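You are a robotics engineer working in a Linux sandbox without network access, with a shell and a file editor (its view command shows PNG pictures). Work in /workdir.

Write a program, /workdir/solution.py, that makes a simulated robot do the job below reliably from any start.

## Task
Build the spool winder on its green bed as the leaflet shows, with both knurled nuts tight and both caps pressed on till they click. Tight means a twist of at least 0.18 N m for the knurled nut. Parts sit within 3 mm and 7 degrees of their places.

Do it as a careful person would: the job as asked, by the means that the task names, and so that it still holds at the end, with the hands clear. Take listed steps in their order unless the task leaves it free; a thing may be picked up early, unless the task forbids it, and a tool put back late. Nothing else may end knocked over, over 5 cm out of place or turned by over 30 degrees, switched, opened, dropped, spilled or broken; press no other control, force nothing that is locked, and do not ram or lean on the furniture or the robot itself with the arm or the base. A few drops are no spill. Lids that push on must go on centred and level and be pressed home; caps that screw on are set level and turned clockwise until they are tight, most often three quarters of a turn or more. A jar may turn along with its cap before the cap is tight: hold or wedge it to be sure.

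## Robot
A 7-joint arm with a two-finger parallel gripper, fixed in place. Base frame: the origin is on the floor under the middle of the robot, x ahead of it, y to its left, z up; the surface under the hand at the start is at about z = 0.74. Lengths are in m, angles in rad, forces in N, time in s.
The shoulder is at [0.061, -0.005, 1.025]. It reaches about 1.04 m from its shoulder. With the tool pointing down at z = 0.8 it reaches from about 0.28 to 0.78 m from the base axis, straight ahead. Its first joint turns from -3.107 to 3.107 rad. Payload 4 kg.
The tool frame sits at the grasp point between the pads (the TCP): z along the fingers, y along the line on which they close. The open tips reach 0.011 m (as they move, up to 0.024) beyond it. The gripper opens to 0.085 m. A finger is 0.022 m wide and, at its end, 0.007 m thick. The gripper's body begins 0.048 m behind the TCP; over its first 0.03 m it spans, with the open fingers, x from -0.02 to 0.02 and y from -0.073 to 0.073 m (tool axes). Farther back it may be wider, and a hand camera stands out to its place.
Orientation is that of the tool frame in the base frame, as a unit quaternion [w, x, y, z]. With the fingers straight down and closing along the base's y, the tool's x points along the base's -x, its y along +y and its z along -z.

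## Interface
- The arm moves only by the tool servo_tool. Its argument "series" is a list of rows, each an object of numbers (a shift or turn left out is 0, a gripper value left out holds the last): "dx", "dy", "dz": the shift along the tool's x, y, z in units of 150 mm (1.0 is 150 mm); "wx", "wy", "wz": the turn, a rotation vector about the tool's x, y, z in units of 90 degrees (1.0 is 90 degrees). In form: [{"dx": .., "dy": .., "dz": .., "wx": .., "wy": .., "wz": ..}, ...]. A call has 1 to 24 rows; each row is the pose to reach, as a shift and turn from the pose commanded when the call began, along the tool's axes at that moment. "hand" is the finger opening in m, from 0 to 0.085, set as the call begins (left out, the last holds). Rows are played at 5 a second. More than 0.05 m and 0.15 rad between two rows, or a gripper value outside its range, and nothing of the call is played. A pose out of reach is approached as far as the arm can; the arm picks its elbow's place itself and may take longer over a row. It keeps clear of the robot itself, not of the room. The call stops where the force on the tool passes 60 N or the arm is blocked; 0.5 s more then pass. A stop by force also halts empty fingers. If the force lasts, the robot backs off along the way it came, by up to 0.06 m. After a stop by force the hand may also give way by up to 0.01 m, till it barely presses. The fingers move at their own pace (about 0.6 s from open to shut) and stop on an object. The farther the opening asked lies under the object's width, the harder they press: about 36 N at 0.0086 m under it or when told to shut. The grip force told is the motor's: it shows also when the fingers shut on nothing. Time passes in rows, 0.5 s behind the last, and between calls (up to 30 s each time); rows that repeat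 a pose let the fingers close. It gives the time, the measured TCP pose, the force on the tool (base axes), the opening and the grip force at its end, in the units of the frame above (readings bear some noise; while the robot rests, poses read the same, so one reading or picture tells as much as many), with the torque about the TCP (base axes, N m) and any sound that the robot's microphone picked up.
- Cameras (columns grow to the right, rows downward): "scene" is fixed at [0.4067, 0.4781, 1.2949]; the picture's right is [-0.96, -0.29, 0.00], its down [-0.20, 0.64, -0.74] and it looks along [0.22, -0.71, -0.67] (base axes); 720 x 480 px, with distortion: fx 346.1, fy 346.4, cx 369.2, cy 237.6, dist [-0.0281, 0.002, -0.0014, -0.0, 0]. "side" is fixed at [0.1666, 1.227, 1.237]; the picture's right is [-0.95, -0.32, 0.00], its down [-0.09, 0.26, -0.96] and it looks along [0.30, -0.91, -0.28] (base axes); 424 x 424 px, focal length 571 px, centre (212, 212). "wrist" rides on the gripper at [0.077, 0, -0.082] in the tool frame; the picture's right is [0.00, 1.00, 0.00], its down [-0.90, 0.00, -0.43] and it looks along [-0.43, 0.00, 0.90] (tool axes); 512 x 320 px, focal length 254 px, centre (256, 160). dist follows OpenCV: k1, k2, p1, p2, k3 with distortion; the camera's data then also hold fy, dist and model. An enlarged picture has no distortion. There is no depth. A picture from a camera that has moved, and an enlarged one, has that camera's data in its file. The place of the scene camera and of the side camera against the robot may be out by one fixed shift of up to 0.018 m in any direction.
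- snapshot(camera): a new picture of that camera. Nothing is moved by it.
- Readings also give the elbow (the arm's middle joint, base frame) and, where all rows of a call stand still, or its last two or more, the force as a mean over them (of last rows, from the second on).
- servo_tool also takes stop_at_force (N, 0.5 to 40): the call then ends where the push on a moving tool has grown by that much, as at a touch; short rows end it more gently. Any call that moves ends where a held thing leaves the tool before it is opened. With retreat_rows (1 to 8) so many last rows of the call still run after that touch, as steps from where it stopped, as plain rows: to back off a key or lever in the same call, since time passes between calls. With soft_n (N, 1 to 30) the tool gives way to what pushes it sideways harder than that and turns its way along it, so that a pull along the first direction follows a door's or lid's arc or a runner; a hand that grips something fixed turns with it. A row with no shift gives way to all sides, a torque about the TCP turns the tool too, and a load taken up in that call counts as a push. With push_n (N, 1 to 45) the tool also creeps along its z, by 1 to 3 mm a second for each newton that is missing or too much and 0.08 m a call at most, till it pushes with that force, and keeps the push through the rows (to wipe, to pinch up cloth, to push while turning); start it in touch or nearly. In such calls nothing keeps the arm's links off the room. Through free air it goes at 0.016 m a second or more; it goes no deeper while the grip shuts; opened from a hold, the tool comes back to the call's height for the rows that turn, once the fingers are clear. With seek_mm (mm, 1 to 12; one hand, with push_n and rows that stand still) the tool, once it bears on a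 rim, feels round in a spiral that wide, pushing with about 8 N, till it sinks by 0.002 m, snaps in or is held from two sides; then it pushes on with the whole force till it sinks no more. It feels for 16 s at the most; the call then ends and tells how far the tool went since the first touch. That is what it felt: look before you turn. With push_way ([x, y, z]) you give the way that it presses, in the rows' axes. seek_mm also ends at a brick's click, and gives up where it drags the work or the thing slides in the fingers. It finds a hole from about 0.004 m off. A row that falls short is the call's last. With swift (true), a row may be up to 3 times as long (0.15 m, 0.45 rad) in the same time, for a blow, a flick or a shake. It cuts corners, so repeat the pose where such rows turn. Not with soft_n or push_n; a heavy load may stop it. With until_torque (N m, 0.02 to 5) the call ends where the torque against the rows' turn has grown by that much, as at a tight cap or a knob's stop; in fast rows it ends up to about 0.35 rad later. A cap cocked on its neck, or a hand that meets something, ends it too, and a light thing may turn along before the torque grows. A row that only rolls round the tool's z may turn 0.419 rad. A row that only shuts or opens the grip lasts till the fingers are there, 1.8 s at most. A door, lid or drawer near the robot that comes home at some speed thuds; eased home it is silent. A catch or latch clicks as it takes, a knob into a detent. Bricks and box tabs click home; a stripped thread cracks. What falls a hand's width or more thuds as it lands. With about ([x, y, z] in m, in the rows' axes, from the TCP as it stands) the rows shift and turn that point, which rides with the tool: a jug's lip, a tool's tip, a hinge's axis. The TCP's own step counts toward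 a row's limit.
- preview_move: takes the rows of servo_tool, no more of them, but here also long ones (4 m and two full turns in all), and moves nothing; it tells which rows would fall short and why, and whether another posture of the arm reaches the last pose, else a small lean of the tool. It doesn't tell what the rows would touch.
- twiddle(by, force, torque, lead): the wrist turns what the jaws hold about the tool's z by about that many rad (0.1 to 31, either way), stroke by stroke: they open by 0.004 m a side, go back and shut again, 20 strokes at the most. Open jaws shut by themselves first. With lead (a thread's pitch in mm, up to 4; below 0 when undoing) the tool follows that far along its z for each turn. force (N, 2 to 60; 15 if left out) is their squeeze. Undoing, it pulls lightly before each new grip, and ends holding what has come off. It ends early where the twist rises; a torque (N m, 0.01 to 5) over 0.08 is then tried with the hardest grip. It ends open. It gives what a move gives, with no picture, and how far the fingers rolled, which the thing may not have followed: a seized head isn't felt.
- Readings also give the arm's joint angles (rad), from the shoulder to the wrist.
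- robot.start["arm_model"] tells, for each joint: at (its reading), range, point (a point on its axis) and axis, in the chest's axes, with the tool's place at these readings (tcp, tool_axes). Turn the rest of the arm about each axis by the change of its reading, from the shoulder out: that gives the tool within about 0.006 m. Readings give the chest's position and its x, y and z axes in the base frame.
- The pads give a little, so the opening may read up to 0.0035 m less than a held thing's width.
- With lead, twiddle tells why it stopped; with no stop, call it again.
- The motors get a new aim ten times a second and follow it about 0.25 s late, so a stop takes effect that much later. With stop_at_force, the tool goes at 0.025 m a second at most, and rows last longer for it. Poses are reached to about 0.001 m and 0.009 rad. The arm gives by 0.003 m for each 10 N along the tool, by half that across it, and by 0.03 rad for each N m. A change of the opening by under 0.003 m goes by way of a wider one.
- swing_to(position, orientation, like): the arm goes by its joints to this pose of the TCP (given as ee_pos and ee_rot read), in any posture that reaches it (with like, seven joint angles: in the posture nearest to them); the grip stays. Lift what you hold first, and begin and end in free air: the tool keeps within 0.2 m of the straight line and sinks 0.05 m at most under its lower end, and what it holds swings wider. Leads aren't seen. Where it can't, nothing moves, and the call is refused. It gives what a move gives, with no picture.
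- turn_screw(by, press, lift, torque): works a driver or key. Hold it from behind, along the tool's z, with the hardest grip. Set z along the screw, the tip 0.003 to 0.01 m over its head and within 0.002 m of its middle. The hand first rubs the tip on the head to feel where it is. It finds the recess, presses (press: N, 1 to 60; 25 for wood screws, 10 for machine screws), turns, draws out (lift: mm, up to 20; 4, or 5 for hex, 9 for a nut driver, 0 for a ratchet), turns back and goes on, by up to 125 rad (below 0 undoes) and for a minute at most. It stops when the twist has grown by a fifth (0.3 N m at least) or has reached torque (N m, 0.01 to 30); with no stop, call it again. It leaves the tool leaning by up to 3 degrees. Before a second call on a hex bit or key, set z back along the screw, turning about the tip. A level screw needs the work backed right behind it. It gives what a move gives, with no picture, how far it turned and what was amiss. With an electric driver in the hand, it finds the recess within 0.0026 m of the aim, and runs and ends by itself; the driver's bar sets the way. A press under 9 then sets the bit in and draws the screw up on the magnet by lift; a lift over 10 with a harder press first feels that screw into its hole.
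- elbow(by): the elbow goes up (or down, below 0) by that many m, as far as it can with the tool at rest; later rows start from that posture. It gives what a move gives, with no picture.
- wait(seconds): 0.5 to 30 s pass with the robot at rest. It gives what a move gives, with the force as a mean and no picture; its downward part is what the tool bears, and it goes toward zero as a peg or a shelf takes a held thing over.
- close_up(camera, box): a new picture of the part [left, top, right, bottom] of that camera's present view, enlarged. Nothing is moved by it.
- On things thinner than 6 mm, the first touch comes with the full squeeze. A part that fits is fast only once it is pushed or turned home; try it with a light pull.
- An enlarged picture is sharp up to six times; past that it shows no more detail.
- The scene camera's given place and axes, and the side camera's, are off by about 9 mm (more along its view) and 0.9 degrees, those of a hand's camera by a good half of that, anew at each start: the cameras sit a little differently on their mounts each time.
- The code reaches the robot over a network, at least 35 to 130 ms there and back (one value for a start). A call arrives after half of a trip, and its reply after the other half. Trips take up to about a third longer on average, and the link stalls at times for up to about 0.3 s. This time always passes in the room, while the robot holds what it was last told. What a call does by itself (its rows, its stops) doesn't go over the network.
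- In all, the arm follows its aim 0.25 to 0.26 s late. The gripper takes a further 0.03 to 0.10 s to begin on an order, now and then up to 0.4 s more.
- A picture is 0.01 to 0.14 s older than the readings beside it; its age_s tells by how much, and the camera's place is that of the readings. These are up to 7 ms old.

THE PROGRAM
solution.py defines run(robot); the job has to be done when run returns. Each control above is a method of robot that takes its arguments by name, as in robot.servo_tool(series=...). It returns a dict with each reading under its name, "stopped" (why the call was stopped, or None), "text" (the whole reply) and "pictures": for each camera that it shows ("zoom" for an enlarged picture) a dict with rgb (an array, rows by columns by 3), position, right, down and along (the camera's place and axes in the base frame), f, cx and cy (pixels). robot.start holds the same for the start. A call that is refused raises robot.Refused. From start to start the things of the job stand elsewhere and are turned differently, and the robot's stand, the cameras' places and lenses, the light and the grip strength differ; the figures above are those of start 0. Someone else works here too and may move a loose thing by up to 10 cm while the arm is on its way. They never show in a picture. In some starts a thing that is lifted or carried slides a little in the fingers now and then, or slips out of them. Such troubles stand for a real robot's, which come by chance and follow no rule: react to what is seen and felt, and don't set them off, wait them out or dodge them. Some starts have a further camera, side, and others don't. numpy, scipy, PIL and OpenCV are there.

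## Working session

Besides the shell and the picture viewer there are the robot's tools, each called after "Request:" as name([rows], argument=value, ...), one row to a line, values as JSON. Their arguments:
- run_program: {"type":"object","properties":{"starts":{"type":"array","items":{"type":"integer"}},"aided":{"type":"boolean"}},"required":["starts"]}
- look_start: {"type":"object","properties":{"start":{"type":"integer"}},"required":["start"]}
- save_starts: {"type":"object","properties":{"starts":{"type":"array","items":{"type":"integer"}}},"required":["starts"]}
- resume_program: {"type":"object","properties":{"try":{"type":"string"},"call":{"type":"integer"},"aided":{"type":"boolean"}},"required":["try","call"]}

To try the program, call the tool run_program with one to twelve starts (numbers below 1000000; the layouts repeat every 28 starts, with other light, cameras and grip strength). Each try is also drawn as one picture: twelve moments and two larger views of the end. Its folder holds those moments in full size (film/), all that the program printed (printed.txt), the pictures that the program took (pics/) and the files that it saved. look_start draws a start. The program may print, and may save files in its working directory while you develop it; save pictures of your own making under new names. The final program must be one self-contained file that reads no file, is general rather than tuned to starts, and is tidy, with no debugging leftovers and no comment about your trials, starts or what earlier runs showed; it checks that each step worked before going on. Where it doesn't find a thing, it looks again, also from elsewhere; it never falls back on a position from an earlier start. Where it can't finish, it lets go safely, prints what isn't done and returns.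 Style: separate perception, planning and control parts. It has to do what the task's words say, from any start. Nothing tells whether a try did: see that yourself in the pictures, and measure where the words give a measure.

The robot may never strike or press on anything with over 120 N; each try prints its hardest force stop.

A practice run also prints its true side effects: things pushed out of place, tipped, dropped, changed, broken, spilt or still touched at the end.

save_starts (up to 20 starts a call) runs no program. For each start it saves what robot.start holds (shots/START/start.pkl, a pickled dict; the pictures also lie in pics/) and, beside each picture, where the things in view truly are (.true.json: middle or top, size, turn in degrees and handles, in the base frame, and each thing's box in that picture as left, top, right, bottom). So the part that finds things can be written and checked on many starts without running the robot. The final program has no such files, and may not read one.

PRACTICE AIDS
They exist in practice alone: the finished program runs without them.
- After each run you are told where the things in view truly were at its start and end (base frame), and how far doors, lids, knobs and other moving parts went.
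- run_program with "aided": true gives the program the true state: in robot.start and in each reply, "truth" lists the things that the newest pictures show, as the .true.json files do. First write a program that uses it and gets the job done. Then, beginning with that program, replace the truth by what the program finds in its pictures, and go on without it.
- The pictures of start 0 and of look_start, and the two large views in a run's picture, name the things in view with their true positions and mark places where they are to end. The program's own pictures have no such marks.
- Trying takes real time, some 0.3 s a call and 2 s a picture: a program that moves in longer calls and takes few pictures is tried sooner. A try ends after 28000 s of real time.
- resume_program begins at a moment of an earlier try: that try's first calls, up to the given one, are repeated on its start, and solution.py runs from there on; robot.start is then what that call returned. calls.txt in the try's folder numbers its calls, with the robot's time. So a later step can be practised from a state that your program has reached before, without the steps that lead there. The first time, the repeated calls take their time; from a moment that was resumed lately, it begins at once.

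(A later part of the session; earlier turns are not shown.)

```bash
cd /workdir; cat src/20_shapes.py src/25_kit.py
```

```text
# ---------------------------------------------------------------------------
# Perception: shapes
# ---------------------------------------------------------------------------

class Solid:
    """An upright prism or frustum (given in mm), or a hole of that form.

    The outline is a radius or a polygon that is star-shaped about `at`. Rims named in
    `creases` ("top", "foot") show as edges even where they are not on the silhouette.
    """

    def __init__(self, outline, foot, top, taper=1.0, at=(0, 0), hole=False, creases=("top",)):
        self.round = np.isscalar(outline)
        self.foot, self.top, self.taper = foot * MM, top * MM, taper
        self.at, self.hole, self.creases = np.array(at) * MM, hole, creases
        if self.round:
            self.radius = outline * MM
            angles = np.linspace(0, 2 * np.pi, int(np.clip(5 * outline, 20, 72)), endpoint=False)
            spokes = np.stack([np.cos(angles), np.sin(angles)], 1)
            self.rim, self.along = self.radius * spokes, spokes[:, ::-1] * [-1, 1]
        else:
            corners = np.array(outline, float) * MM
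            self.outline = cv2.convexHull(corners.astype(np.float32))[:, 0].astype(float)
            self.rim, self.along = self._sample(corners, 2 * MM)
            dense = np.concatenate([corners, self._sample(corners, 0.3 * MM)[0]])
            self.bearings = np.linspace(-np.pi, np.pi, 1441)
            self.radii = np.interp(self.bearings, np.arctan2(dense[:, 1], dense[:, 0]),
                                   np.linalg.norm(dense, axis=1), period=2 * np.pi)
            self.radius = self.radii.max()

    @staticmethod
    def _sample(corners, spacing):
        points, along = [], []
        for a, b in zip(corners, np.roll(corners, -1, 0)):
            count = max(1, int(round(np.linalg.norm(b - a) / spacing)))
            points += [a + (b - a) * (k + 0.5) / count for k in range(count)]
            along += [unit(b - a)] * count
        return np.array(points), np.array(along)

    @cached_property
    def corners(self):
        """Points on both rims that span the solid."""
        rim = self.rim[::max(1, len(self.rim) // 24)] if self.round else self.outline
        return np.concatenate([np.c_[self.at + rim * scale, np.full(len(rim), z)]
                               for z, scale in ((self.foot, 1.0), (self.top, self.taper))])

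    def contains(self, points, margin):
        flat, z = points[..., :2] - self.at, points[..., 2]
        radius = self.radius
        if not self.round:
            bearing = np.arctan2(flat[..., 1], flat[..., 0])
            radius = self.radii[((bearing + np.pi) * (720 / np.pi) + 0.5).astype(int)]
        radius = radius * (1 + (self.taper - 1) * (z - self.foot) / (self.top - self.foot))
        return ((np.hypot(flat[..., 0], flat[..., 1]) < radius - margin)
                & (z >= self.foot + min(margin, 0)) & (z <= self.top - min(margin, 0)))

    def curves(self, eye):
        """Points, tangents and crease flags of both rims and of the sides' outline."""
        curves = []
        for name, z, scale in (("foot", self.foot, 1.0), ("top", self.top, self.taper)):
            if name in self.creases or not self.hole:
                points = np.c_[self.at + self.rim * scale, np.full(len(self.rim), z)]
                curves.append((points, np.c_[self.along, np.zeros(len(points))], name in self.creases))
        height = self.top - self.foot
        if self.round and not self.hole and height >= 3 * MM:
            flat = eye[:2] - self.at
            at_eye = self.radius * (1 + (self.taper - 1) * (eye[2] - self.foot) / height)
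            if abs(at_eye) < np.linalg.norm(flat):
                count = int(height / (1.5 * MM))
                share = ((np.arange(count) + 0.5) / count)[:, None]
                for side in (-1, 1):
                    bearing = np.arctan2(flat[1], flat[0]) + side * np.arccos(at_eye / np.linalg.norm(flat))
                    spoke = self.radius * np.array([np.cos(bearing), np.sin(bearing)])
                    a, b = np.r_[self.at + spoke, self.foot], np.r_[self.at + spoke * self.taper, self.top]
                    curves.append((a + share * (b - a), np.tile(unit(b - a), (count, 1)), True))
        return curves


class Ring(Solid):
    """An upright ring of wire whose axis is x."""

    def __init__(self, height, radius, wire):
        super().__init__(rectangle(2 * wire, 2 * (radius + wire)), height - radius, height + radius + wire)
        angles = np.linspace(-0.9, np.pi + 0.9, 40)
        spokes = np.stack([0 * angles, np.cos(angles), np.sin(angles)], 1)
        self.middle, self.loop, self.wire = height * MM, radius * MM, wire * MM
        self.core, self.run = UP * self.middle + self.loop * spokes, np.cross([1, 0, 0], spokes)

    def contains(self, points, margin):
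        outward = np.hypot(points[..., 1], points[..., 2] - self.middle) - self.loop
        return np.hypot(outward, points[..., 0]) < self.wire - margin

    def curves(self, eye):
        out = self.wire * unit(np.cross(self.run, eye - self.core))
        return [(self.core + side * out, self.run, False) for side in (-1, 1)]


class Shape:
    """A union of solids less its holes, standing on z = 0."""

    RAY_STEPS = MM * np.r_[0.5, 1, 1.5, np.arange(2, 12, 1.0), np.arange(12, 90, 3.0)]

    def __init__(self, *solids):
        self.solids = solids
        self.height = max(s.top for s in solids if not s.hole)
        self.hull = np.concatenate([s.corners for s in solids if not s.hole])
        self.radius = np.linalg.norm(self.hull[:, :2], axis=1).max()

    def bodies(self, pose):
        """The corners of convex bodies that cover the shape."""
        return [pose(solid.corners) for solid in self.solids if not solid.hole]

    @cached_property
    def skin(self):
        """Points all round the rims."""
        return np.concatenate([self.hull] + [np.c_[s.at + s.rim[::4], np.full(len(s.rim[::4]), s.foot)]
                                             for s in self.solids if not s.hole and not s.round])

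    def contains(self, points, margin=0.12 * MM):
        inside = np.zeros(points.shape[:-1], bool)
        for solid in self.solids:
            if not solid.hole:
                inside |= solid.contains(points, margin)
        for solid in self.solids:
            if solid.hole:
                inside &= ~solid.contains(points, -margin)
        return inside

    def contour(self, eye):
        """Points and tangents of the edges that show from `eye` (in the shape's frame)."""
        curves = [curve for solid in self.solids for curve in solid.curves(eye)]
        points = np.concatenate([c[0] for c in curves])
        tangents = np.concatenate([c[1] for c in curves])
        crease = np.concatenate([np.full(len(c[0]), c[2]) for c in curves])
        rays = unit(eye - points)[:, None]
        covered = self.contains(points[:, None] + rays * self.RAY_STEPS[:, None]).any(1)
        backed = self.contains(points[:, None] - rays * self.RAY_STEPS[:6, None]).any(1)
        shown = ~covered & (crease | ~backed)
        return points[shown], tangents[shown]


def rectangle(length, width):
    return [(length / 2, -width / 2), (length / 2, width / 2), (-length / 2, width / 2), (-length / 2, -width / 2)]


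def cogs(count, root, tip, root_share, tip_share):
    """The outline of a gear with a tooth on the x axis; shares are parts of the pitch."""
    corners = ((root, -root_share), (tip, -tip_share), (tip, tip_share), (root, root_share))
    angles = [(radius, 2 * np.pi * (k + share / 2) / count) for k in range(count) for radius, share in corners]
    return [(radius * np.cos(angle), radius * np.sin(angle)) for radius, angle in angles]


# ---------------------------------------------------------------------------
# The kit. Lengths in mm; the bed's frame stands on the table under the large
# gear's pin, with x along the row of pins.
# ---------------------------------------------------------------------------

BED_TOP = 12
PINS = {  # x, y, height over the bed, radius, radius of the flat top
    "left stud": (-51, 0, 32, 4.0, 3.0), "axle": (0, 0, 62, 3.7, 2.8), "idler pin": (58, 0, 14.8, 2.7, 1.85),
    "spindle pin": (94.4, 0, 19.8, 2.7, 1.85), "right stud": (143, 0, 32, 4.0, 3.0),
    "cone pin": (136.9, 60.9, 44.7, 4.7, 3.2),
}
SOCKET = (67, 66.8)
BOLTS = ((-60, -31), (171.1, -31), (171.1, 81.9), (-60, 79.9))
PLATE = Solid(rectangle(249, 129), 0, BED_TOP, at=(55.5, 25))
SOCKET_SOLIDS = (Solid(8.7, BED_TOP, BED_TOP + 13.7, at=SOCKET),
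                 Solid(4.8, BED_TOP, BED_TOP + 13.7, at=SOCKET, hole=True))
BOLT_SOLIDS = tuple(Solid(3.45, BED_TOP, BED_TOP + 2, at=at) for at in BOLTS)
BED_PINS = Shape(*SOCKET_SOLIDS, *(Solid(r, BED_TOP, BED_TOP + h, at=(x, y)) for x, y, h, r, _ in PINS.values()))
BED = Shape(PLATE, *BED_PINS.solids, *BOLT_SOLIDS)
BED_MARKS = Shape(*SOCKET_SOLIDS, *(Solid(3.45, BED_TOP + 1.8, BED_TOP + 2, at=at) for at in BOLTS),
                  *(Solid(r, BED_TOP + h - 0.1, BED_TOP + h, at=(x, y)) for x, y, h, _, r in PINS.values()))
BED_MIDDLE = np.array([*PLATE.at, 0.0])

PAINTS = {  # mean and spread of log red/green, log blue/green and log brightness, against the table's
    "table": ((0, 0, -0.1), (0.02, 0.02, 0.35)), "green": ((-0.06, -0.14, -0.2), (0.04, 0.035, 0.3)),
    "white": ((0.1, -0.07, 0.2), (0.03, 0.03, 0.25)), "cream": ((0.12, -0.2, 0.1), (0.04, 0.045, 0.3)),
    "black": ((0.08, -0.05, -1.3), (0.07, 0.06, 0.45)), "brown": ((0.4, -0.29, -0.75), (0.07, 0.06, 0.25)),
    "tan": ((0.32, -0.39, -0.25), (0.04, 0.06, 0.3)), "gold": ((0.25, -0.78, -0.25), (0.08, 0.2, 0.4)),
    "red": ((0.82, -0.12, -0.6), (0.2, 0.06, 0.3)), "blue": ((-0.18, 0.26, -0.35), (0.08, 0.08, 0.3)),
    "purple": ((0.35, 0.35, -0.65), (0.08, 0.12, 0.3)),
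}


@dataclass(eq=False)
class Grip:
    """A way to hold a part."""

    width: float                 # between the pads
    floor: float                 # height of the finger tips over the part's foot
    closing: tuple = ()          # directions (degrees, the part's frame) in which the pads may close; else any
    x: float = 0.0               # where along the part

    @property
    def approach(self):
        return min(self.width + 12, 85) * MM

    @property
    def released(self):
        return min(self.width + 9, 85) * MM


@dataclass(eq=False)
class Kind:
    """A sort of part: how it looks and how it is held."""

    name: str
    shape: Shape
    paints: tuple
    grips: tuple
    symmetry: int = 0            # times that it looks the same in a turn; 0 if it is round
    teeth: int = 0
    detail: Shape = None         # the small feature that tells its yaw
    bare: int = 0                # how many of its last solids are unpainted steel
    stand: Shape = None          # what it is laid out on
    rest: float = 0.0            # height of its foot over the table there
    most_tilt: float = 25.0      # degrees that the tool may lean when it is fitted
    play: float = 0.14           # radians by which it is turned to and fro to make it drop into place

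    @property
    def painted(self):
        return [s for s in self.shape.solids[:len(self.shape.solids) - self.bare] if not s.hole]


def bore(radius, height, x=0.0):
    return Solid(radius, 0, height, at=(x, 0), hole=True)


def crank_plate():
    side = [(38.7, 4.4), (37.2, 7.7), (33.7, 9.3), (-7.2, 13.65), (-29.4, 13.65), (-32.9, 12.15), (-34.4, 8.65)]
    return Solid(side + [(x, -y) for x, y in side[::-1]], 0, 10.2, at=(20, 0))


BOTH = ("top", "foot")
DRIVE = Solid(rectangle(14.2, 14.2), 44.3, 54)
EYE = Ring(56.8, 5.9, 1.25)
LARGE_GEAR = Kind(
    "large gear",
    Shape(Solid(cogs(30, 33.2, 38.15, 0.64, 0.24), 0, 9), Solid(10.6, 9, 44.3, creases=BOTH), DRIVE, bore(4.25, 54)),
    ("cream",), (Grip(21.2, 20),), symmetry=2, teeth=30, detail=Shape(DRIVE))
MEDIUM_GEAR = Kind(
    "medium gear",
    Shape(Solid(cogs(18, 18.7, 23.65, 0.68, 0.2), 0, 9), Solid(8.55, 9, 15.1, creases=BOTH), bore(3.4, 15.1)),
    ("blue",), (Grip(47, 2, tuple(range(10, 180, 20))),), symmetry=18, teeth=18)
SPINDLE_GEAR = Kind(
    "spindle gear",
    Shape(Solid(cogs(12, 11.6, 16.4, 0.7, 0.21), 0, 9), Solid(6.7, 9, 24.5, creases=BOTH), Solid(3.4, 24.5, 73.2)),
    ("red",), (Grip(14, 12), Grip(6.8, 42)), symmetry=12, teeth=12, bare=1, play=0.2)
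SPACER = Kind("spacer", Shape(Solid(8.2, 0, 16), bore(4.9, 16)), ("black",), (Grip(16.4, 3),))
CONE_DISC = Kind("cone disc", Shape(Solid(23.7, 0, 9.8), bore(5.95, 9.8)), ("brown",), (Grip(47.4, 2),))
BRIDGE = Kind(
    "gear bridge",
    Shape(Solid(rectangle(221.6, 33.6), 0, 8.2), bore(4.9, 8.2, -97), bore(11.9, 8.2, -46), bore(8.8, 8.2, 48.4),
          bore(4.9, 8.2, 97)),
    ("white",), tuple(Grip(33.6, -3, (90,), x) for x in (0, 20, -20)), symmetry=1,
    stand=Shape(*(Solid(rectangle(14, 54), 0, 12, at=(x, 0)) for x in (-70, 70))), rest=12, play=0.03)
NUT = Kind("knurled nut", Shape(Solid(8.5, 0, 4, creases=()), Solid(12.45, 4, 13.9), bore(5, 13.9)),
           ("gold",), (Grip(25, 4.5),), most_tilt=0)
GUIDE = Kind(
    "thread guide",
    Shape(Solid(4, 0, 12, creases=()), Solid(6.6, 12, 47.4, creases=("foot",)),
          Solid(6.6, 47.4, 51.1, 0.35, creases=()), EYE),
    ("gold",), (Grip(13.2, 24),), symmetry=2, detail=Shape(EYE), bare=1, stand=Shape(Solid(23, 0, 14)), rest=2,
    most_tilt=48)
CRANK = Kind(
    "crank handle",
    Shape(crank_plate(), Solid(rectangle(15.7, 15.7), 0, 10.2, hole=True),
          Solid(6, 10.2, 32, 1.41, at=(48.1, 0), creases=()), Solid(8.48, 32, 39.5, 0.72, at=(48.1, 0), creases=())),
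    ("black", "brown"), (Grip(27.3, 2, (90,)), Grip(73.1, 2, (0,), 22.15)), symmetry=1)
SPOOL = Kind(
    "bare spool",
    Shape(Solid(14.9, 0, 3), Solid(8.4, 3, 37, creases=()), Solid(14.9, 37, 40.1, creases=()), bore(4.1, 40.1)),
    ("tan", "brown"), (Grip(29.8, 22),))
CONE = Kind(
    "silk cone",
    Shape(Solid(20.8, 0, 5, creases=()), Solid(20.7, 5, 65.5, 0.7, creases=()),
          Solid(9.6, 65.5, 73, 0.875, creases=("foot",))),
    ("purple", "tan"), (Grip(33, 48),))
CRANK_CAP = Kind("crank cap", Shape(Solid(10.4, 0, 11.9, creases=()), Solid(10.4, 11.9, 15.2, 0.57, creases=())),
                 ("gold",), (Grip(20.8, 3),), most_tilt=0)
SPOOL_CAP = Kind("spool cap", Shape(Solid(8.4, 0, 11.8, creases=()), Solid(8.4, 11.8, 14.9, 0.59, creases=())),
                 ("red",), (Grip(16.8, 3),), most_tilt=0)


@dataclass(eq=False)
class Seat:
    """Where a part belongs: its foot in the bed's frame, and the height at which it begins to slide on."""

    kind: Kind
    x: float
    y: float
    z: float
    entry: float
    fastening: str = "slide"


LEAFLET = (
    Seat(LARGE_GEAR, 0, 0, 0, 62), Seat(MEDIUM_GEAR, 58, 0, 0, 15), Seat(SPINDLE_GEAR, 94.4, 0, 0, 20),
    Seat(SPACER, -51, 0, 0, 32), Seat(SPACER, 143, 0, 0, 32), Seat(CONE_DISC, 136.9, 60.9, 0, 45),
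    Seat(BRIDGE, 46, 0, 16, 74),
    Seat(NUT, -51, 0, 24, 32, "screw"), Seat(NUT, 143, 0, 24, 32, "screw"), Seat(GUIDE, *SOCKET, 2, 14),
    Seat(CRANK, 0, 0, 44.3, 62), Seat(SPOOL, 94.4, 0, 24.5, 74), Seat(CONE, 136.9, 60.9, 10, 45),
    Seat(CRANK_CAP, 0, 0, 54.5, 62, "press"), Seat(SPOOL_CAP, 94.4, 0, 66.4, 74, "press"),
)
KINDS = tuple(dict.fromkeys(seat.kind for seat in LEAFLET))
```

```bash
cd /workdir; cat src/60_job.py
```

```text
# ---------------------------------------------------------------------------
# Control: handling parts
# ---------------------------------------------------------------------------

class Builder:
    """Takes the parts to their seats one by one, checks each, and tries again where one fails."""

    TRIES = 6
    TIGHT, TIGHTENING = 0.22, 0.28
    PITCH, THREAD = 1.25, 7.5

    def __init__(self, arm, scout):
        self.arm, self.scout, self.scene = arm, scout, scout.scene
        self.last_seen = self.scene.middle

    @property
    def space(self):
        return self.scout.space

    def install(self, seat):
        for _ in range(self.TRIES):
            dev_save(self); dev('=====', seat.kind.name)  # DEV
            try:
                self.fetch(seat)
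                self.fit(seat)
                return
            except Trouble as trouble:
                print(f"{seat.kind.name}: {trouble}")
                dev('TROUBLE', trouble); dev_truth(self.arm, seat.kind)  # DEV
                self.recover()
        raise Trouble(f"the {seat.kind.name} could not be fitted")

    def recover(self):
        """Get the hand empty and clear of everything."""
        arm = self.arm
        arm.aim = arm.tool
        if arm.hold is not None and arm.holds:
            arm.feel(0.07 * UP, 15, 0.005)
            self.park()
        else:
            self.last_seen = self.last_seen if arm.hold is None else arm.tool.p
            arm.hold = None
            arm.grip(arm.opening + 0.009)
            arm.feel(0.06 * UP, 15, 0.005)

    def fetch(self, seat):
        """End with the seat's part in the hand, held so that it can be fitted."""
        place = place_of(seat, self.scene)
        for _ in range(3):
            part = self.scout.find(seat.kind, self.last_seen)
            if part is None:
                raise Trouble("it was not found")
            self.take(part, place)
            hold = self.arm.hold
            if hold.tilt < seat.kind.most_tilt + 1 and plan_release(self.space, hold, place)[1] is not None:
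                return
            self.park()
        raise Trouble("no hold suits its seat")

    def sight(self, part, reach, yaw_doubt):
        self.last_seen = part.middle
        if not self.scout.measure(part, reach, yaw_doubt):
            self.scene.loose.remove(part)
            raise Trouble("it is no longer where it was")

    def approach(self, part, place):
        """Hover before a part, looking again until the grasp planned from what is seen stays the same."""
        arm, grasp = self.arm, None
        for look in range(4):
            former, grasp = grasp, plan_grasp(self.space, part, place, grasp)
            if grasp is None:
                self.scene.loose.remove(part)
                raise Trouble("there is no room to grasp it")
            arm.travel(self.space, grasp.hover)
            if former is not None and np.abs(former.tool.R - grasp.tool.R).max() < 0.1 or look == 3:
                return grasp
            arm.grip(grasp.hold.grip.approach)
            self.sight(part, 0.006, 0.15 if part.kind.symmetry == 1 else np.pi)

    def take(self, part, place):
        arm = self.arm
        grasp = self.approach(part, place)
        dev(' grasp heading %.0f tilt %.0f' % (np.degrees(heading_of(grasp.tool)), grasp.hold.tilt))  # DEV
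        arm.grip(grasp.hold.grip.approach)
        if not arm.feel(grasp.tool.p - arm.aim.p, 6, 0.005):
            raise Trouble("the fingers met something on the way down")
        planned = part.pose
        self.sight(part, 0.004, 0.05)
        arm.settle(grasp.tool.shifted(part.pose.p - planned.p))
        arm.grip(0)
        self.scene.loose.remove(part)
        arm.hold = grasp.hold
        arm.check_grip()
        self.scout.measure(part, 0.002, 0.05)
        arm.hold.pose = arm.tool.inverse() @ part.pose.leaned(grasp.sway, part.middle)
        dev(' gripped', arm.opening, arm.reply['grip_force'], arm.force); dev_held(arm, True)  # DEV
        lifted = arm.feel(0.022 * UP, 25)
        arm.check_grip()
        if not lifted:
            raise Trouble("it does not come free")

    def park(self):
        """Stand the held part on the table and let go of it."""
        arm = self.arm
        goal = plan_parking(self.space, arm.hold)
        if goal is None:
            raise Trouble("there is no room to put it down")
        dev(' park', goal.p)  # DEV
        arm.travel(self.space, goal.shifted(0.03 * UP) @ arm.hold.pose.inverse())
        dev_held(arm)  # DEV
        arm.feel(-0.036 * UP, 4, 0.003)
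        arm.check_grip()
        part = Part(arm.hold.kind, Pose([*arm.load.p[:2], TABLE], about_z(arm.load.yaw)))
        self.let_go()
        self.scene.loose.insert(0, part)

    def let_go(self):
        """Ease off, open the fingers and draw them straight up."""
        arm = self.arm
        arm.play([arm.aim.shifted(0.3 * MM * np.clip(arm.force[2] - 2, 0, 30) * UP)] * 2)
        arm.grip(arm.hold.grip.released)
        arm.hold = None
        arm.feel(0.03 * UP, 10, 0.005)
        lifts = (arm.aim.shifted(height * UP) for height in (0.05, 0.035, 0.02))
        arm.move(next(filter(arm.reach.allows, lifts), arm.aim))

    def fit(self, seat):
        arm, place = self.arm, place_of(seat, self.scene)
        goal = plan_release(self.space, arm.hold, place)[1]
        arm.travel(self.space, goal.shifted((place.rise + 0.005) * UP) @ arm.hold.pose.inverse())
        dev_held(arm)  # DEV
        above = goal.shifted(place.rise * UP) @ arm.hold.pose.inverse()
        arm.move(above)
        arm.settle(above, arm.hold.pose.p)
        {"slide": self.slide_on, "screw": self.screw_on, "press": self.press_on}[seat.fastening](seat, goal)
        self.last_seen, pops = goal.p, arm.sounds.count("pop")
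        self.let_go()
        part = self.scout.find_seated(seat.kind, goal)
        if part is None:
            raise Trouble("it is not on its seat")
        if part.pose.p[2] - goal.p[2] > 2.5 * MM or arm.sounds.count("pop") > pops:
            self.scene.loose.insert(0, part)
            raise Trouble("it is not all the way down")
        self.scene.built.append(part)

    def height_over(self, goal):
        """How far the held part stands over its goal, in mm."""
        return (self.arm.load.p[2] - goal.p[2]) / MM

    def lower(self, goal, force=6):
        """Lower the held part until it bears on something, and tell how far it then stands over its goal."""
        self.arm.feel(-(self.height_over(goal) + 2.5) * MM * UP, force, 0.003)
        self.arm.check_grip()
        dev(' lowered', (self.arm.load.p - goal.p) * 1e3, self.arm.force)  # DEV
        return self.height_over(goal)

    def push(self, poses, force, **options):
        """Pass through those poses while pushing straight down."""
        return self.arm.play(poses, push_n=force, push_way=(-self.arm.aim.R[2]).tolist(), **options)

    def seek(self):
        """Feel round for the pin under the held part."""
        self.push([self.arm.aim] * 3, 8, seek_mm=4)

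    def wiggle(self, angle):
        """Turn the held part to and fro under a light push."""
        arm = self.arm
        self.push([arm.aim.turned(angle * np.sin(phase), arm.load.p) for phase in np.linspace(0, 2 * np.pi, 21)[1:]], 5)

    def slide_on(self, seat, goal):
        for attempt in range(6):
            height = self.lower(goal, 8 if attempt else 6)
            if height < 2:
                return
            if attempt in (2, 4) and seat.kind.symmetry:
                self.wiggle(seat.kind.play)
            elif attempt in (1, 3):
                self.seek()
        if height > seat.entry - seat.z - 4:
            raise Trouble("it does not go on")

    def screw_on(self, seat, goal):
        arm = self.arm
        for attempt in range(3):
            self.lower(goal)
            if attempt:
                self.seek()
            start = arm.aim
            self.push([arm.aim] * 4, 4)
            for _ in range(2):
                self.push([arm.aim.turned(-0.15 * k, arm.load.p) for k in range(1, 16)], 4)
            caught = not arm.feel(0.004 * UP, 4, 0.001)
            dev(' caught', caught, self.height_over(goal), arm.force)  # DEV
            arm.check_grip()
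            if caught:
                break
            arm.move(arm.aim.shifted(0.004 * UP), start.shifted(0.008 * UP))
        else:
            raise Trouble("its thread does not catch")
        arm.play([arm.aim.shifted(0.3 * MM * min(arm.force[2], 0) * UP)] * 2)
        for _ in range(7):
            arm.run("twiddle", by=31, force=15, torque=self.TIGHTENING, lead=self.PITCH)
            dev(' twiddled', (arm.load.p - goal.p) * 1e3)  # DEV
            if arm.said("shut on nothing"):
                raise Trouble("it came off its stud")
            if arm.said("twist at the wrist rose") and self.is_tight():
                return
        raise Trouble("it does not get tight")

    def is_tight(self):
        arm = self.arm
        arm.grip(0)
        arm.check_grip()
        start = arm.aim
        arm.play([start.turned(-0.02 * k) for k in range(1, 16)], until_torque=self.TIGHT)
        dev(' tight?', wrap(arm.tool.yaw - start.yaw), arm.reply['moment'])  # DEV
        return arm.said("the torque grew")

    def press_on(self, seat, goal):
        arm = self.arm
        heard = arm.sounds.count("snap")
        for attempt in range(3):
            if self.lower(goal) > 3 and self.lower(goal, 8) > 3:
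                self.seek()
            for force in (14, 20):
                if arm.sounds.count("snap") == heard and self.height_over(goal) < 4:
                    self.push([arm.aim] * 5, force)
                    dev(' pressed', force, self.height_over(goal), arm.force)  # DEV
            if arm.sounds.count("snap") > heard:
                return
        raise Trouble("it does not click")


def run(robot):
    robot = Counting(robot)  # DEV
    builder = dev_load(robot)  # DEV
    if builder is None:
        arm = Arm(robot)
        scout = Scout(arm)
        scout.find_bed()
        scout.survey()
        dev_compare(scout.scene)  # DEV
        builder = Builder(arm, scout)
    try:
        for seat in LEAFLET[len(builder.scene.built):]:
            builder.install(seat)
        print("done")
    except Trouble as trouble:
        print("Not done:", trouble)
```

```bash
cd /workdir; cat src/40_planning.py src/50_arm.py
```

```text
# ---------------------------------------------------------------------------
# Planning: reach, clearance, routes and grasps
# ---------------------------------------------------------------------------

TOOL_DOWN = np.diag([-1.0, 1.0, -1.0])


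def tool_axes(heading, tilt=0.0):
    """Fingers down, turned about the vertical, then tilted about their closing line toward the camera."""
    return about_z(heading) @ TOOL_DOWN @ turn([0, tilt, 0])


def heading_of(pose):
    return float(np.arctan2(-pose.R[0, 1], pose.R[1, 1]))


@lru_cache(maxsize=None)
def hand_balls(opening_mm):
    """Balls (x, y, z, radius in the tool's frame) that cover the hand and wrist."""
    opening = opening_mm * MM
    span = 0.061 + 0.12 * opening
    fingers = finger_boxes(opening)
    groups = [(box_surface(*box, 0.0056), 0.0) for box in fingers[:4]]
    groups += [(box_surface(*box, 0.011), 0.002) for box in fingers[4:]]
    groups += [(box_surface(*box, 0.015), 0.006) for box in (
        ((-0.016, -span, -0.095), (0.016, span, -0.054)), ((-0.058, -0.015, -0.116), (-0.038, 0.015, -0.080)),
        ((0.066, -0.018, -0.113), (0.100, 0.018, -0.082)), ((0.060, -0.043, -0.158), (0.085, 0.043, -0.137)))]
    groups += [(np.outer(np.linspace(0.125, 0.27, 7), -UP), 0.046), (np.outer([0.31], -UP), 0.062)]
    return np.concatenate([np.c_[points, np.full(len(points), radius)] for points, radius in groups])


class Reach:
    """Which tool poses the arm takes with its elbow up and its wrist clear of the stops."""

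    ROLL_LIMIT = 2.8

    def __init__(self, start):
        model = start["arm_model"]
        chest = Pose(start["chest position"], np.array(start["chest axes"]).T)
        points = chest(model["point"])
        self.shoulder, elbow, wrist = points[1], points[3], points[5]
        self.upper, self.fore = np.linalg.norm(elbow - self.shoulder), np.linalg.norm(wrist - elbow)
        self.hand = np.linalg.norm(chest(model["tcp"]) - wrist)
        self.fold_limit, self.bend_limit = model["range"][3][1], model["range"][5][1]

    def wrist(self, pose):
        return pose.p - self.hand * pose.R[:, 2]

    def bearing(self, point):
        return float(np.arctan2(*(point - self.shoulder)[1::-1]))

    def roll(self, pose):
        """About the last joint's angle; it is 0 with the camera on the far side."""
        return wrap(heading_of(pose) - self.bearing(self.wrist(pose)) - np.pi)

    def posture(self, pose):
        """About the joint angles that reach a pose with the elbow up."""
        line = self.wrist(pose) - self.shoulder
        fold = np.arccos(np.clip((line @ line - self.upper ** 2 - self.fore ** 2) / (2 * self.upper * self.fore), -1, 1))
        rise = np.arctan2(self.fore * np.sin(fold), self.upper + self.fore * np.cos(fold))
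        forearm = turn(unit(np.cross(line, UP)) * (rise - fold)) @ unit(line)
        return [self.bearing(self.wrist(pose)), angle_between(line, UP) - rise, 0.0, fold, 0.0,
                angle_between(forearm, pose.R[:, 2]), self.roll(pose)]

    def allows(self, pose, spare=0.008):
        if np.linalg.norm(self.wrist(pose) - self.shoulder) > self.upper + self.fore - spare:
            return False
        _, _, _, fold, _, bend, roll = self.posture(pose)
        return (fold < self.fold_limit - 10 * spare and bend < self.bend_limit - 10 * spare
                and abs(roll) < self.ROLL_LIMIT - 25 * spare)

    def between(self, a, b, shares):
        """Poses from a to b; the tool turns the way that keeps the last joint off its stops."""
        first, last = heading_of(a), heading_of(b)
        sweep = (self.roll(b) - self.roll(a) + self.bearing(self.wrist(b)) - self.bearing(self.wrist(a)))
        sweep = last - first + 2 * np.pi * np.round((sweep - last + first) / (2 * np.pi))
        lean_a, lean_b = about_z(-first) @ a.R, about_z(-last) @ b.R
        change = rotvec(lean_b @ lean_a.T)
        return [Pose(a.p + s * (b.p - a.p), about_z(first + s * sweep) @ turn(s * change) @ lean_a) for s in shares]

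    def steps(self, a, b, stride, twist):
        """The number of steps from a to b, of at most that stride and twist."""
        poses = self.between(a, b, np.linspace(0, 1, 5))
        angle = sum(np.linalg.norm(rotvec(q.R @ p.R.T)) for p, q in zip(poses, poses[1:]))
        return max(1, int(np.ceil(max(np.linalg.norm(b.p - a.p) / stride, angle / twist))))


def blocks_of(shape, pose):
    """Upright rounded boxes (x, y, yaw, half length, half width, rounding, top) that cover a shape."""
    if pose.lean > 0.2:
        hull = pose(shape.hull)
        (x, y), (length, width), degrees = cv2.minAreaRect(hull[:, :2].astype(np.float32))
        return [(x, y, np.radians(degrees), length / 2, width / 2, 0, hull[:, 2].max())]
    blocks = []
    for solid in shape.solids:
        if not solid.hole:
            x, y, top = pose([*solid.at, solid.top])
            half = np.abs(solid.rim).max(0)
            if solid.round or len(solid.rim) > 30 and abs(half[0] - half[1]) < 2 * MM:
                waist = solid.radius * (1 + solid.taper) / 2
                blocks.append((x, y, 0, 0, 0, max(waist, solid.radius * solid.taper), top))
                if solid.taper < 1:
                    blocks.append((x, y, 0, 0, 0, solid.radius, top - (solid.top - solid.foot) / 2))
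            else:
                blocks.append((x, y, pose.yaw, *half, 0, top))
    return blocks


class Space:
    """The room as the planner knows it: blocks for the kit, a distance field for the rest."""

    CRUISE = TABLE + np.array([0.09, 0.125, 0.165, 0.21])

    def __init__(self, reach, scene):
        self.reach, self.surroundings = reach, scene.surroundings
        self.hub = scene.middle - [0.1, 0, 0]
        self.blocks = np.array([block for thing in scene.things() for block in blocks_of(*thing)])

    def clearance(self, balls, pose):
        """The least gap between those balls, carried by the tool, and anything but the table."""
        points, radii = pose(balls[:, :3]), balls[:, 3]
        gap = min(0.05, (self.surroundings.distance(points) - radii).min())
        lowest = (points[:, 2] - radii).min()
        reachable = np.linalg.norm(self.blocks[:, :2] - pose.p[:2], axis=1) - self.blocks[:, 3:6].sum(1) < 0.18
        blocks = self.blocks[reachable & (self.blocks[:, 6] > lowest - gap)]
        if len(blocks):
            low = points[:, 2] - radii < blocks[:, 6].max() + gap
            points, radii = points[low], radii[low]
            x, y, yaw, length, width, rounding, top = blocks.T[:, :, None]
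            dx, dy, above = points[:, 0] - x, points[:, 1] - y, points[:, 2] - top
            along = np.abs(dx * np.cos(yaw) + dy * np.sin(yaw)) - length
            across = np.abs(dy * np.cos(yaw) - dx * np.sin(yaw)) - width
            aside = np.hypot(np.maximum(along, 0), np.maximum(across, 0)) - rounding
            aside = aside + np.minimum(np.maximum(along, across), 0)
            apart = np.where((aside > 0) & (above > 0), np.hypot(aside, above), np.maximum(aside, above))
            gap = min(gap, (apart - radii).min())
        return float(gap if lowest >= TABLE else min(gap, 0.0))

    def line_clearance(self, balls, a, b, stride=0.012):
        count = self.reach.steps(a, b, stride, 0.15)
        poses = self.reach.between(a, b, np.linspace(0, 1, count + 1))
        if not all(self.reach.allows(pose, 0.002) for pose in poses[1:]):
            return -1.0
        return min(self.clearance(balls, pose) for pose in poses)

    def route(self, balls, start, goal):
        """Waypoints from start to goal, over the tops of loose parts and if need be by way of the hub."""
        wanted = min(0.015, self.clearance(balls, start) - 0.002, self.clearance(balls, goal) - 0.002)

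        def raised(pose, height):
            lack = max(0, height - (pose(balls[:, :3])[:, 2] - balls[:, 3]).min())
            inward = unit(level(self.reach.shoulder - pose.p))
            lifts = (pose.shifted(lack * (UP + slant * inward)) for slant in (0, 0.15, 0.3, 0.6, 1))
            return next((lifted for lifted in lifts if self.reach.allows(lifted, 0.004)), pose)

        def at_hub(pose, height):
            roll = np.clip(self.reach.roll(pose), -2.4, 2.4)
            return raised(Pose(self.hub, tool_axes(self.reach.bearing(self.hub) + np.pi + roll)), height)

        options = [[]] if np.linalg.norm(level(goal.p - start.p)) < 0.03 else []
        options += [[raised(start, z), raised(goal, z)] for z in self.CRUISE]
        options += [[raised(start, z), at_hub(start, z), at_hub(goal, z), raised(goal, z)] for z in self.CRUISE]
        best, best_gap = None, -np.inf
        for via in options:
            gap, path = np.inf, [start, *via, goal]
            for a, b in zip(path, path[1:]):
                gap = min(gap, self.line_clearance(balls, a, b, 0.02))
                if gap <= best_gap:
                    break
            if gap > best_gap:
                best, best_gap = path[1:], gap
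            if gap >= wanted:
                break
        return best if best_gap > min(0.0, wanted) else None


@dataclass(eq=False)
class Hold:
    """A part in the fingers; its pose is in the tool's frame."""

    kind: Kind
    grip: Grip
    pose: Pose

    @property
    def tilt(self):
        return np.degrees(np.pi - self.pose.lean)

    @property
    def balls(self):
        skin = self.pose(self.kind.shape.skin)
        return np.c_[skin, np.zeros(len(skin))]


@dataclass(eq=False)
class Grasp:
    """The tool's pose for taking a part, the pose before it, and the hold that will come of it."""

    tool: Pose
    hover: Pose
    hold: Hold
    sway: np.ndarray             # the tool's lean along its closing line, to which the pads will turn the part


@dataclass(eq=False)
class Place:
    """Where a part's foot is to stand, with which yaws, and from how high it is lowered straight down."""

    spot: np.ndarray
    yaws: np.ndarray
    rise: float
    roll: float = 0.0            # the last joint's best angle there


ANY_YAW = np.radians(np.arange(0, 360, 10))


def meshing_yaw(gear, spot, neighbour):
    """A yaw at which a gear at `spot` has its teeth in its neighbour's gaps."""
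    line = np.arctan2(*(spot - neighbour.pose.p)[1::-1])
    return line + np.pi + (np.pi - neighbour.kind.teeth * (neighbour.pose.yaw - line)) / gear.teeth


def place_of(seat, scene):
    kind = seat.kind
    spot = scene.bed(np.array([seat.x, seat.y, BED_TOP + seat.z]) * MM)
    gears = [part for part in scene.built if part.kind.teeth]
    yaw = meshing_yaw(kind, spot, gears[-1]) if kind.teeth and gears else scene.bed.yaw
    yaws = yaw + 2 * np.pi * np.arange(kind.symmetry) / kind.symmetry if kind.symmetry else ANY_YAW
    return Place(spot, yaws, (seat.entry - seat.z + 4) * MM, 2.4 if seat.fastening == "screw" else 0.0)


def plan_release(space, hold, place):
    """The cost and the pose of the best way to stand a held part in a place; no pose if there is none."""
    balls = hand_balls(round(hold.grip.released / MM))
    goals = [Pose(place.spot, about_z(yaw)) for yaw in place.yaws]
    costs = [(30 if place.roll else 3) * abs(space.reach.roll(goal @ hold.pose.inverse()) - place.roll) for goal in goals]
    best = (np.inf, None)
    for cost, goal in sorted(zip(costs, goals), key=lambda option: option[0]):
        tool = goal @ hold.pose.inverse()
        above = tool.shifted((place.rise + 0.005) * UP)
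        if cost < best[0] and space.reach.allows(tool) and space.reach.allows(above):
            gap = space.line_clearance(balls, above, tool, 0.02)
            cost += 60 * max(0, 1 - gap / 0.006) ** 2
            if gap > 0.0005 and cost < best[0]:
                best = (cost, goal)
    return best


def plan_parking(space, hold):
    """A pose on the bare table near the hub where a held part can be stood and taken afresh, or None."""
    radius = hold.kind.shape.radius
    patch = box_surface((-radius, -radius, 0.004), (radius, radius, 0.005), 0.01)
    patch = patch[np.linalg.norm(patch[:, :2], axis=1) <= radius + 0.004]
    spots = space.hub + box_surface((-0.1, -0.3, 0), (0.2, 0.3, 1e-6), 0.02)[::2]
    spots = spots[np.argsort(np.linalg.norm(spots - space.hub, axis=1))]
    for room in (0.035, 0.02):
        for spot in spots:
            if (space.surroundings.is_bare(spot + patch)
                    and space.clearance(np.c_[patch, np.zeros(len(patch))], Pose(spot)) > room
                    and space.reach.allows(Pose(spot + 0.12 * UP, tool_axes(np.pi)))):
                goal = plan_release(space, hold, Place(spot, ANY_YAW, 0.03))[1]
                if goal is not None:
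                    return goal
    return None


def pad_spot(opening, tilt):
    """The point of the tool that is level with the lowest finger corner, under the middle of the grip."""
    lean, half, height = abs(tilt), 0.011, 0.007
    along_tip = min(height / max(np.tan(lean), 1e-9), 2 * half / np.cos(lean) - height * np.tan(lean))
    inward = (along_tip - height * np.tan(lean)) / 2
    corner = np.array([-half, 0, tip_reach(opening)])
    return (corner + inward * np.array([np.cos(lean), 0, np.sin(lean)])) * [1 if tilt >= 0 else -1, 1, 1]


def grasps_of(part):
    """Each way to take an upright part, with a cost that grows as the tool leans."""
    kind, pose = part.kind, part.pose
    for rank, grip in enumerate(kind.grips):
        headings = [pose.yaw + np.radians(angle + side) for angle in grip.closing for side in (90, 270)]
        spot = pose(np.array([grip.x, 0, grip.floor]) * MM)
        for heading, tilt, sway in product(headings or np.radians(np.arange(0, 360, 15)),
                                           (0, 8, -8, 16, -16, 24, -24, 32, -32, 40, 48),
                                           (0, 3, -3, 6, -6) if len(grip.closing) == 1 else (0,)):
            axes = tool_axes(heading, np.radians(tilt))
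            square = Pose(spot - axes @ pad_spot(grip.width * MM, np.radians(tilt)), axes)
            aside = np.radians(sway) * about_z(heading)[:, 0]
            tool = square.leaned(aside, spot)
            rise = unit(UP - tool.R[:, 2])
            hover = tool.shifted(rise / rise[2] * max(0.07, kind.shape.height - grip.floor * MM + 0.03))
            hold = Hold(kind, grip, square.inverse() @ pose)
            yield abs(tilt) + 5 * abs(sway) + 25 * rank, Grasp(tool, hover, hold, aside)


def plan_grasp(space, part, place, habit=None):
    """The best grasp of a part that is bound for a place, or None; it keeps to `habit` where that costs little."""
    reach, options = space.reach, []
    for cost, grasp in grasps_of(part):
        cost += 2 * abs(reach.roll(grasp.tool))
        if habit is not None:
            cost += min(20, 40 * np.linalg.norm(rotvec(habit.tool.R.T @ grasp.tool.R)))
        options.append((cost, grasp))
    best = (np.inf, None)
    for cost, grasp in sorted(options, key=lambda option: option[0]):
        if cost >= best[0]:
            break
        if not all(map(reach.allows, (grasp.tool, grasp.hover, grasp.tool.shifted(0.025 * UP)))):
            continue
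        balls = hand_balls(round(grasp.hold.grip.approach / MM))
        gap = space.clearance(balls, grasp.tool)
        if gap > 0.001:
            gap = min(gap, space.line_clearance(balls, grasp.hover, grasp.tool))
        cost += 100 * max(0, 1 - gap / 0.007) ** 2
        if gap > 0.001 and cost < best[0]:
            fits = grasp.hold.tilt < part.kind.most_tilt + 1
            cost += min(plan_release(space, grasp.hold, place)[0] if fits else np.inf, 200 if part.kind.stand else 60)
            if cost < best[0]:
                best = (cost, grasp)
    return best[1]


# ---------------------------------------------------------------------------
# Control: the arm, the hand and its camera
# ---------------------------------------------------------------------------

class Trouble(Exception):
    """A step did not work out."""


class Arm:
    """Moves the tool to poses in the base frame and keeps the newest readings."""

    def __init__(self, robot):
        self.robot = robot
        self.reach = Reach(robot.start)
        self.sounds = []
        self.note(robot.start)
        self.aim = self.tool
        self.hold = None
        self.mount, self.tint = Pose(), None
        self.camera_on_tool = self.tool.inverse() @ View(robot.start["pictures"]["wrist"], Pose()).given
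        self.lens = robot.start["pictures"]["wrist"]

    def note(self, reply):
        w, x, y, z = reply["ee_rot"]
        self.reply = reply
        self.tool = Pose(reply["ee_pos"], Rotation.from_quat([x, y, z, w]).as_matrix())
        self.opening = float(np.clip(reply["grip_width"], 0, 0.085))
        self.force = np.array(reply["ft_force"])
        self.sounds += [word for line in reply["text"].splitlines() if line.startswith("heard:")
                        for word in re.findall("[a-z]+", line)[1:]]
        dev_reply(reply)  # DEV

    def said(self, words):
        return words in self.reply["text"]

    def run(self, control, **arguments):
        """Call a control that moves the tool by itself."""
        self.note(getattr(self.robot, control)(**arguments))
        self.aim = self.tool
        return self.reply

    def play(self, poses, **options):
        """Pass through those poses; False if the robot stopped on the way."""
        for first in range(0, len(poses), 24):
            chunk, back = poses[first:first + 24], self.aim.inverse()
            steps = [back @ pose for pose in chunk]
            series = [dict(zip(("dx", "dy", "dz", "wx", "wy", "wz"),
                               np.r_[step.p / 0.15, rotvec(step.R) / (np.pi / 2)].tolist())) for step in steps]
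            self.note(self.robot.servo_tool(series=series, **options))
            self.aim = chunk[-1]
            if self.reply["stopped"] and "row's line" in self.reply["stopped"]:
                line = unit(chunk[-1].p - back.inverse().p)
                nearest = min(chunk, key=lambda pose: np.linalg.norm(pose.p - self.tool.p))
                self.aim = nearest.shifted(line * np.dot(self.tool.p - nearest.p, line))
            elif (self.reply["stopped"] or "push_n" in options or "soft_n" in options
                  or self.said("now the measured") or self.said("out of reach")):
                self.aim = self.tool
            if self.reply["stopped"] or self.said("out of reach"):
                return False
        return True

    def move(self, *waypoints, stride=0.03, **options):
        """Go through the waypoints in straight lines, easing into and out of each."""
        poses, last = [], self.aim
        for goal in waypoints:
            count = self.reach.steps(last, goal, stride / 1.5, 0.09)
            shares = np.arange(1, count + 1) / count
            if np.linalg.norm(goal.p - last.p) + np.linalg.norm(goal.R - last.R) > 1e-6 or len(waypoints) == 1:
                poses += self.reach.between(last, goal, shares ** 2 * (3 - 2 * shares))
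            last = goal
        return self.play(poses + [last], **options)

    @property
    def balls(self):
        balls = hand_balls(round(self.opening / MM))
        return balls if self.hold is None else np.r_[balls, self.hold.balls]

    @property
    def load(self):
        """The pose of the part in the hand."""
        return self.tool @ self.hold.pose

    @property
    def holds(self):
        return self.hold is not None and abs(self.opening / MM + 1 - self.hold.grip.width) < 4.5

    def check_grip(self):
        if self.hold is not None and not self.holds:
            raise Trouble("it is not in the fingers")

    def travel(self, space, goal):
        """Go to a pose by a clear way."""
        path = space.route(self.balls, self.aim, goal)
        if path is None:
            raise Trouble("there is no clear way")
        arrived = self.move(*path)
        self.check_grip()
        if arrived and np.linalg.norm(self.tool.p - goal.p) > 2 * MM:
            self.aim = self.tool
            arrived = self.move(goal)
        if not arrived or np.linalg.norm(self.tool.p - goal.p) > 5 * MM:
            raise Trouble("the arm was stopped on its way")

    def feel(self, shift, force, stride=0.004, **options):
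        """Shift the tool slowly; False if it met that force on the way."""
        count = max(1, int(np.ceil(np.linalg.norm(shift) / stride)))
        return self.play([self.aim.shifted(shift * k / count) for k in range(1, count + 1)],
                         stop_at_force=force, **options)

    def settle(self, goal, point=(0, 0, 0)):
        """Take out what the arm's tracking leaves between a point of the tool and its goal."""
        for _ in range(3):
            miss = goal(point) - self.tool(point)
            if np.linalg.norm(miss[:2]) < 0.6 * MM and abs(miss[2]) < 1.5 * MM:
                break
            corrected = self.aim.shifted(miss)
            self.play([corrected.shifted(2 * MM * UP), corrected])

    def grip(self, opening):
        self.play([self.aim] * 4, hand=float(np.clip(opening, 0, 0.085)))

    def swing(self, goal):
        """Go to a pose by the joints, into the posture with the elbow up."""
        x, y, z, w = Rotation.from_matrix(goal.R).as_quat().tolist()
        self.run("swing_to", position=goal.p.tolist(), orientation=[w, x, y, z],
                 like=[float(angle) for angle in self.reach.posture(goal)])

    def looking_pose(self, point, axes, distance):
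        """The tool's pose with those axes that has the point in the clear part of the picture."""
        camera = self.camera_on_tool
        return Pose(point - axes @ camera(distance * unit(np.array([0, -0.15, 1]))), axes)

    def peering_pose(self, eye):
        """The tool's pose that has the camera at that point, looking down."""
        axes = tool_axes(np.pi, np.radians(20))
        return Pose(eye - axes @ self.camera_on_tool.p, axes)

    def look(self, points=None, margin=0.0):
        """A picture from the hand, enlarged to show those points and a margin round them."""
        size = np.array(self.lens["rgb"].shape[1::-1])
        centre, half = size / 2, size / 2
        if points is not None:
            local = (self.tool @ self.camera_on_tool @ self.mount).inverse()(points)
            depth = np.maximum(local[:, 2:], 0.02)
            pixels = local[:, :2] / depth * self.lens["f"] + [self.lens["cx"], self.lens["cy"]]
            low, high = np.clip(pixels.min(0), 0, size), np.clip(pixels.max(0), 0, size)
            needed = (high - low) / 2 + margin * self.lens["f"] / depth.mean()
            half = np.array([8, 5]) * np.clip(np.ceil((needed / [8, 5]).max()), 6, size[1] // 10)
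            centre = np.clip((low + high) / 2, half, size - half)
        box = np.r_[np.round(centre) - half, np.round(centre) + half].astype(int).tolist()
        picture = self.robot.close_up(camera="wrist", box=box)["pictures"]["zoom"]
        view = View(picture, self.mount, opening=self.opening, tint=self.tint)
        self.tool = view.tool = view.given @ self.camera_on_tool.inverse()
        return view
```

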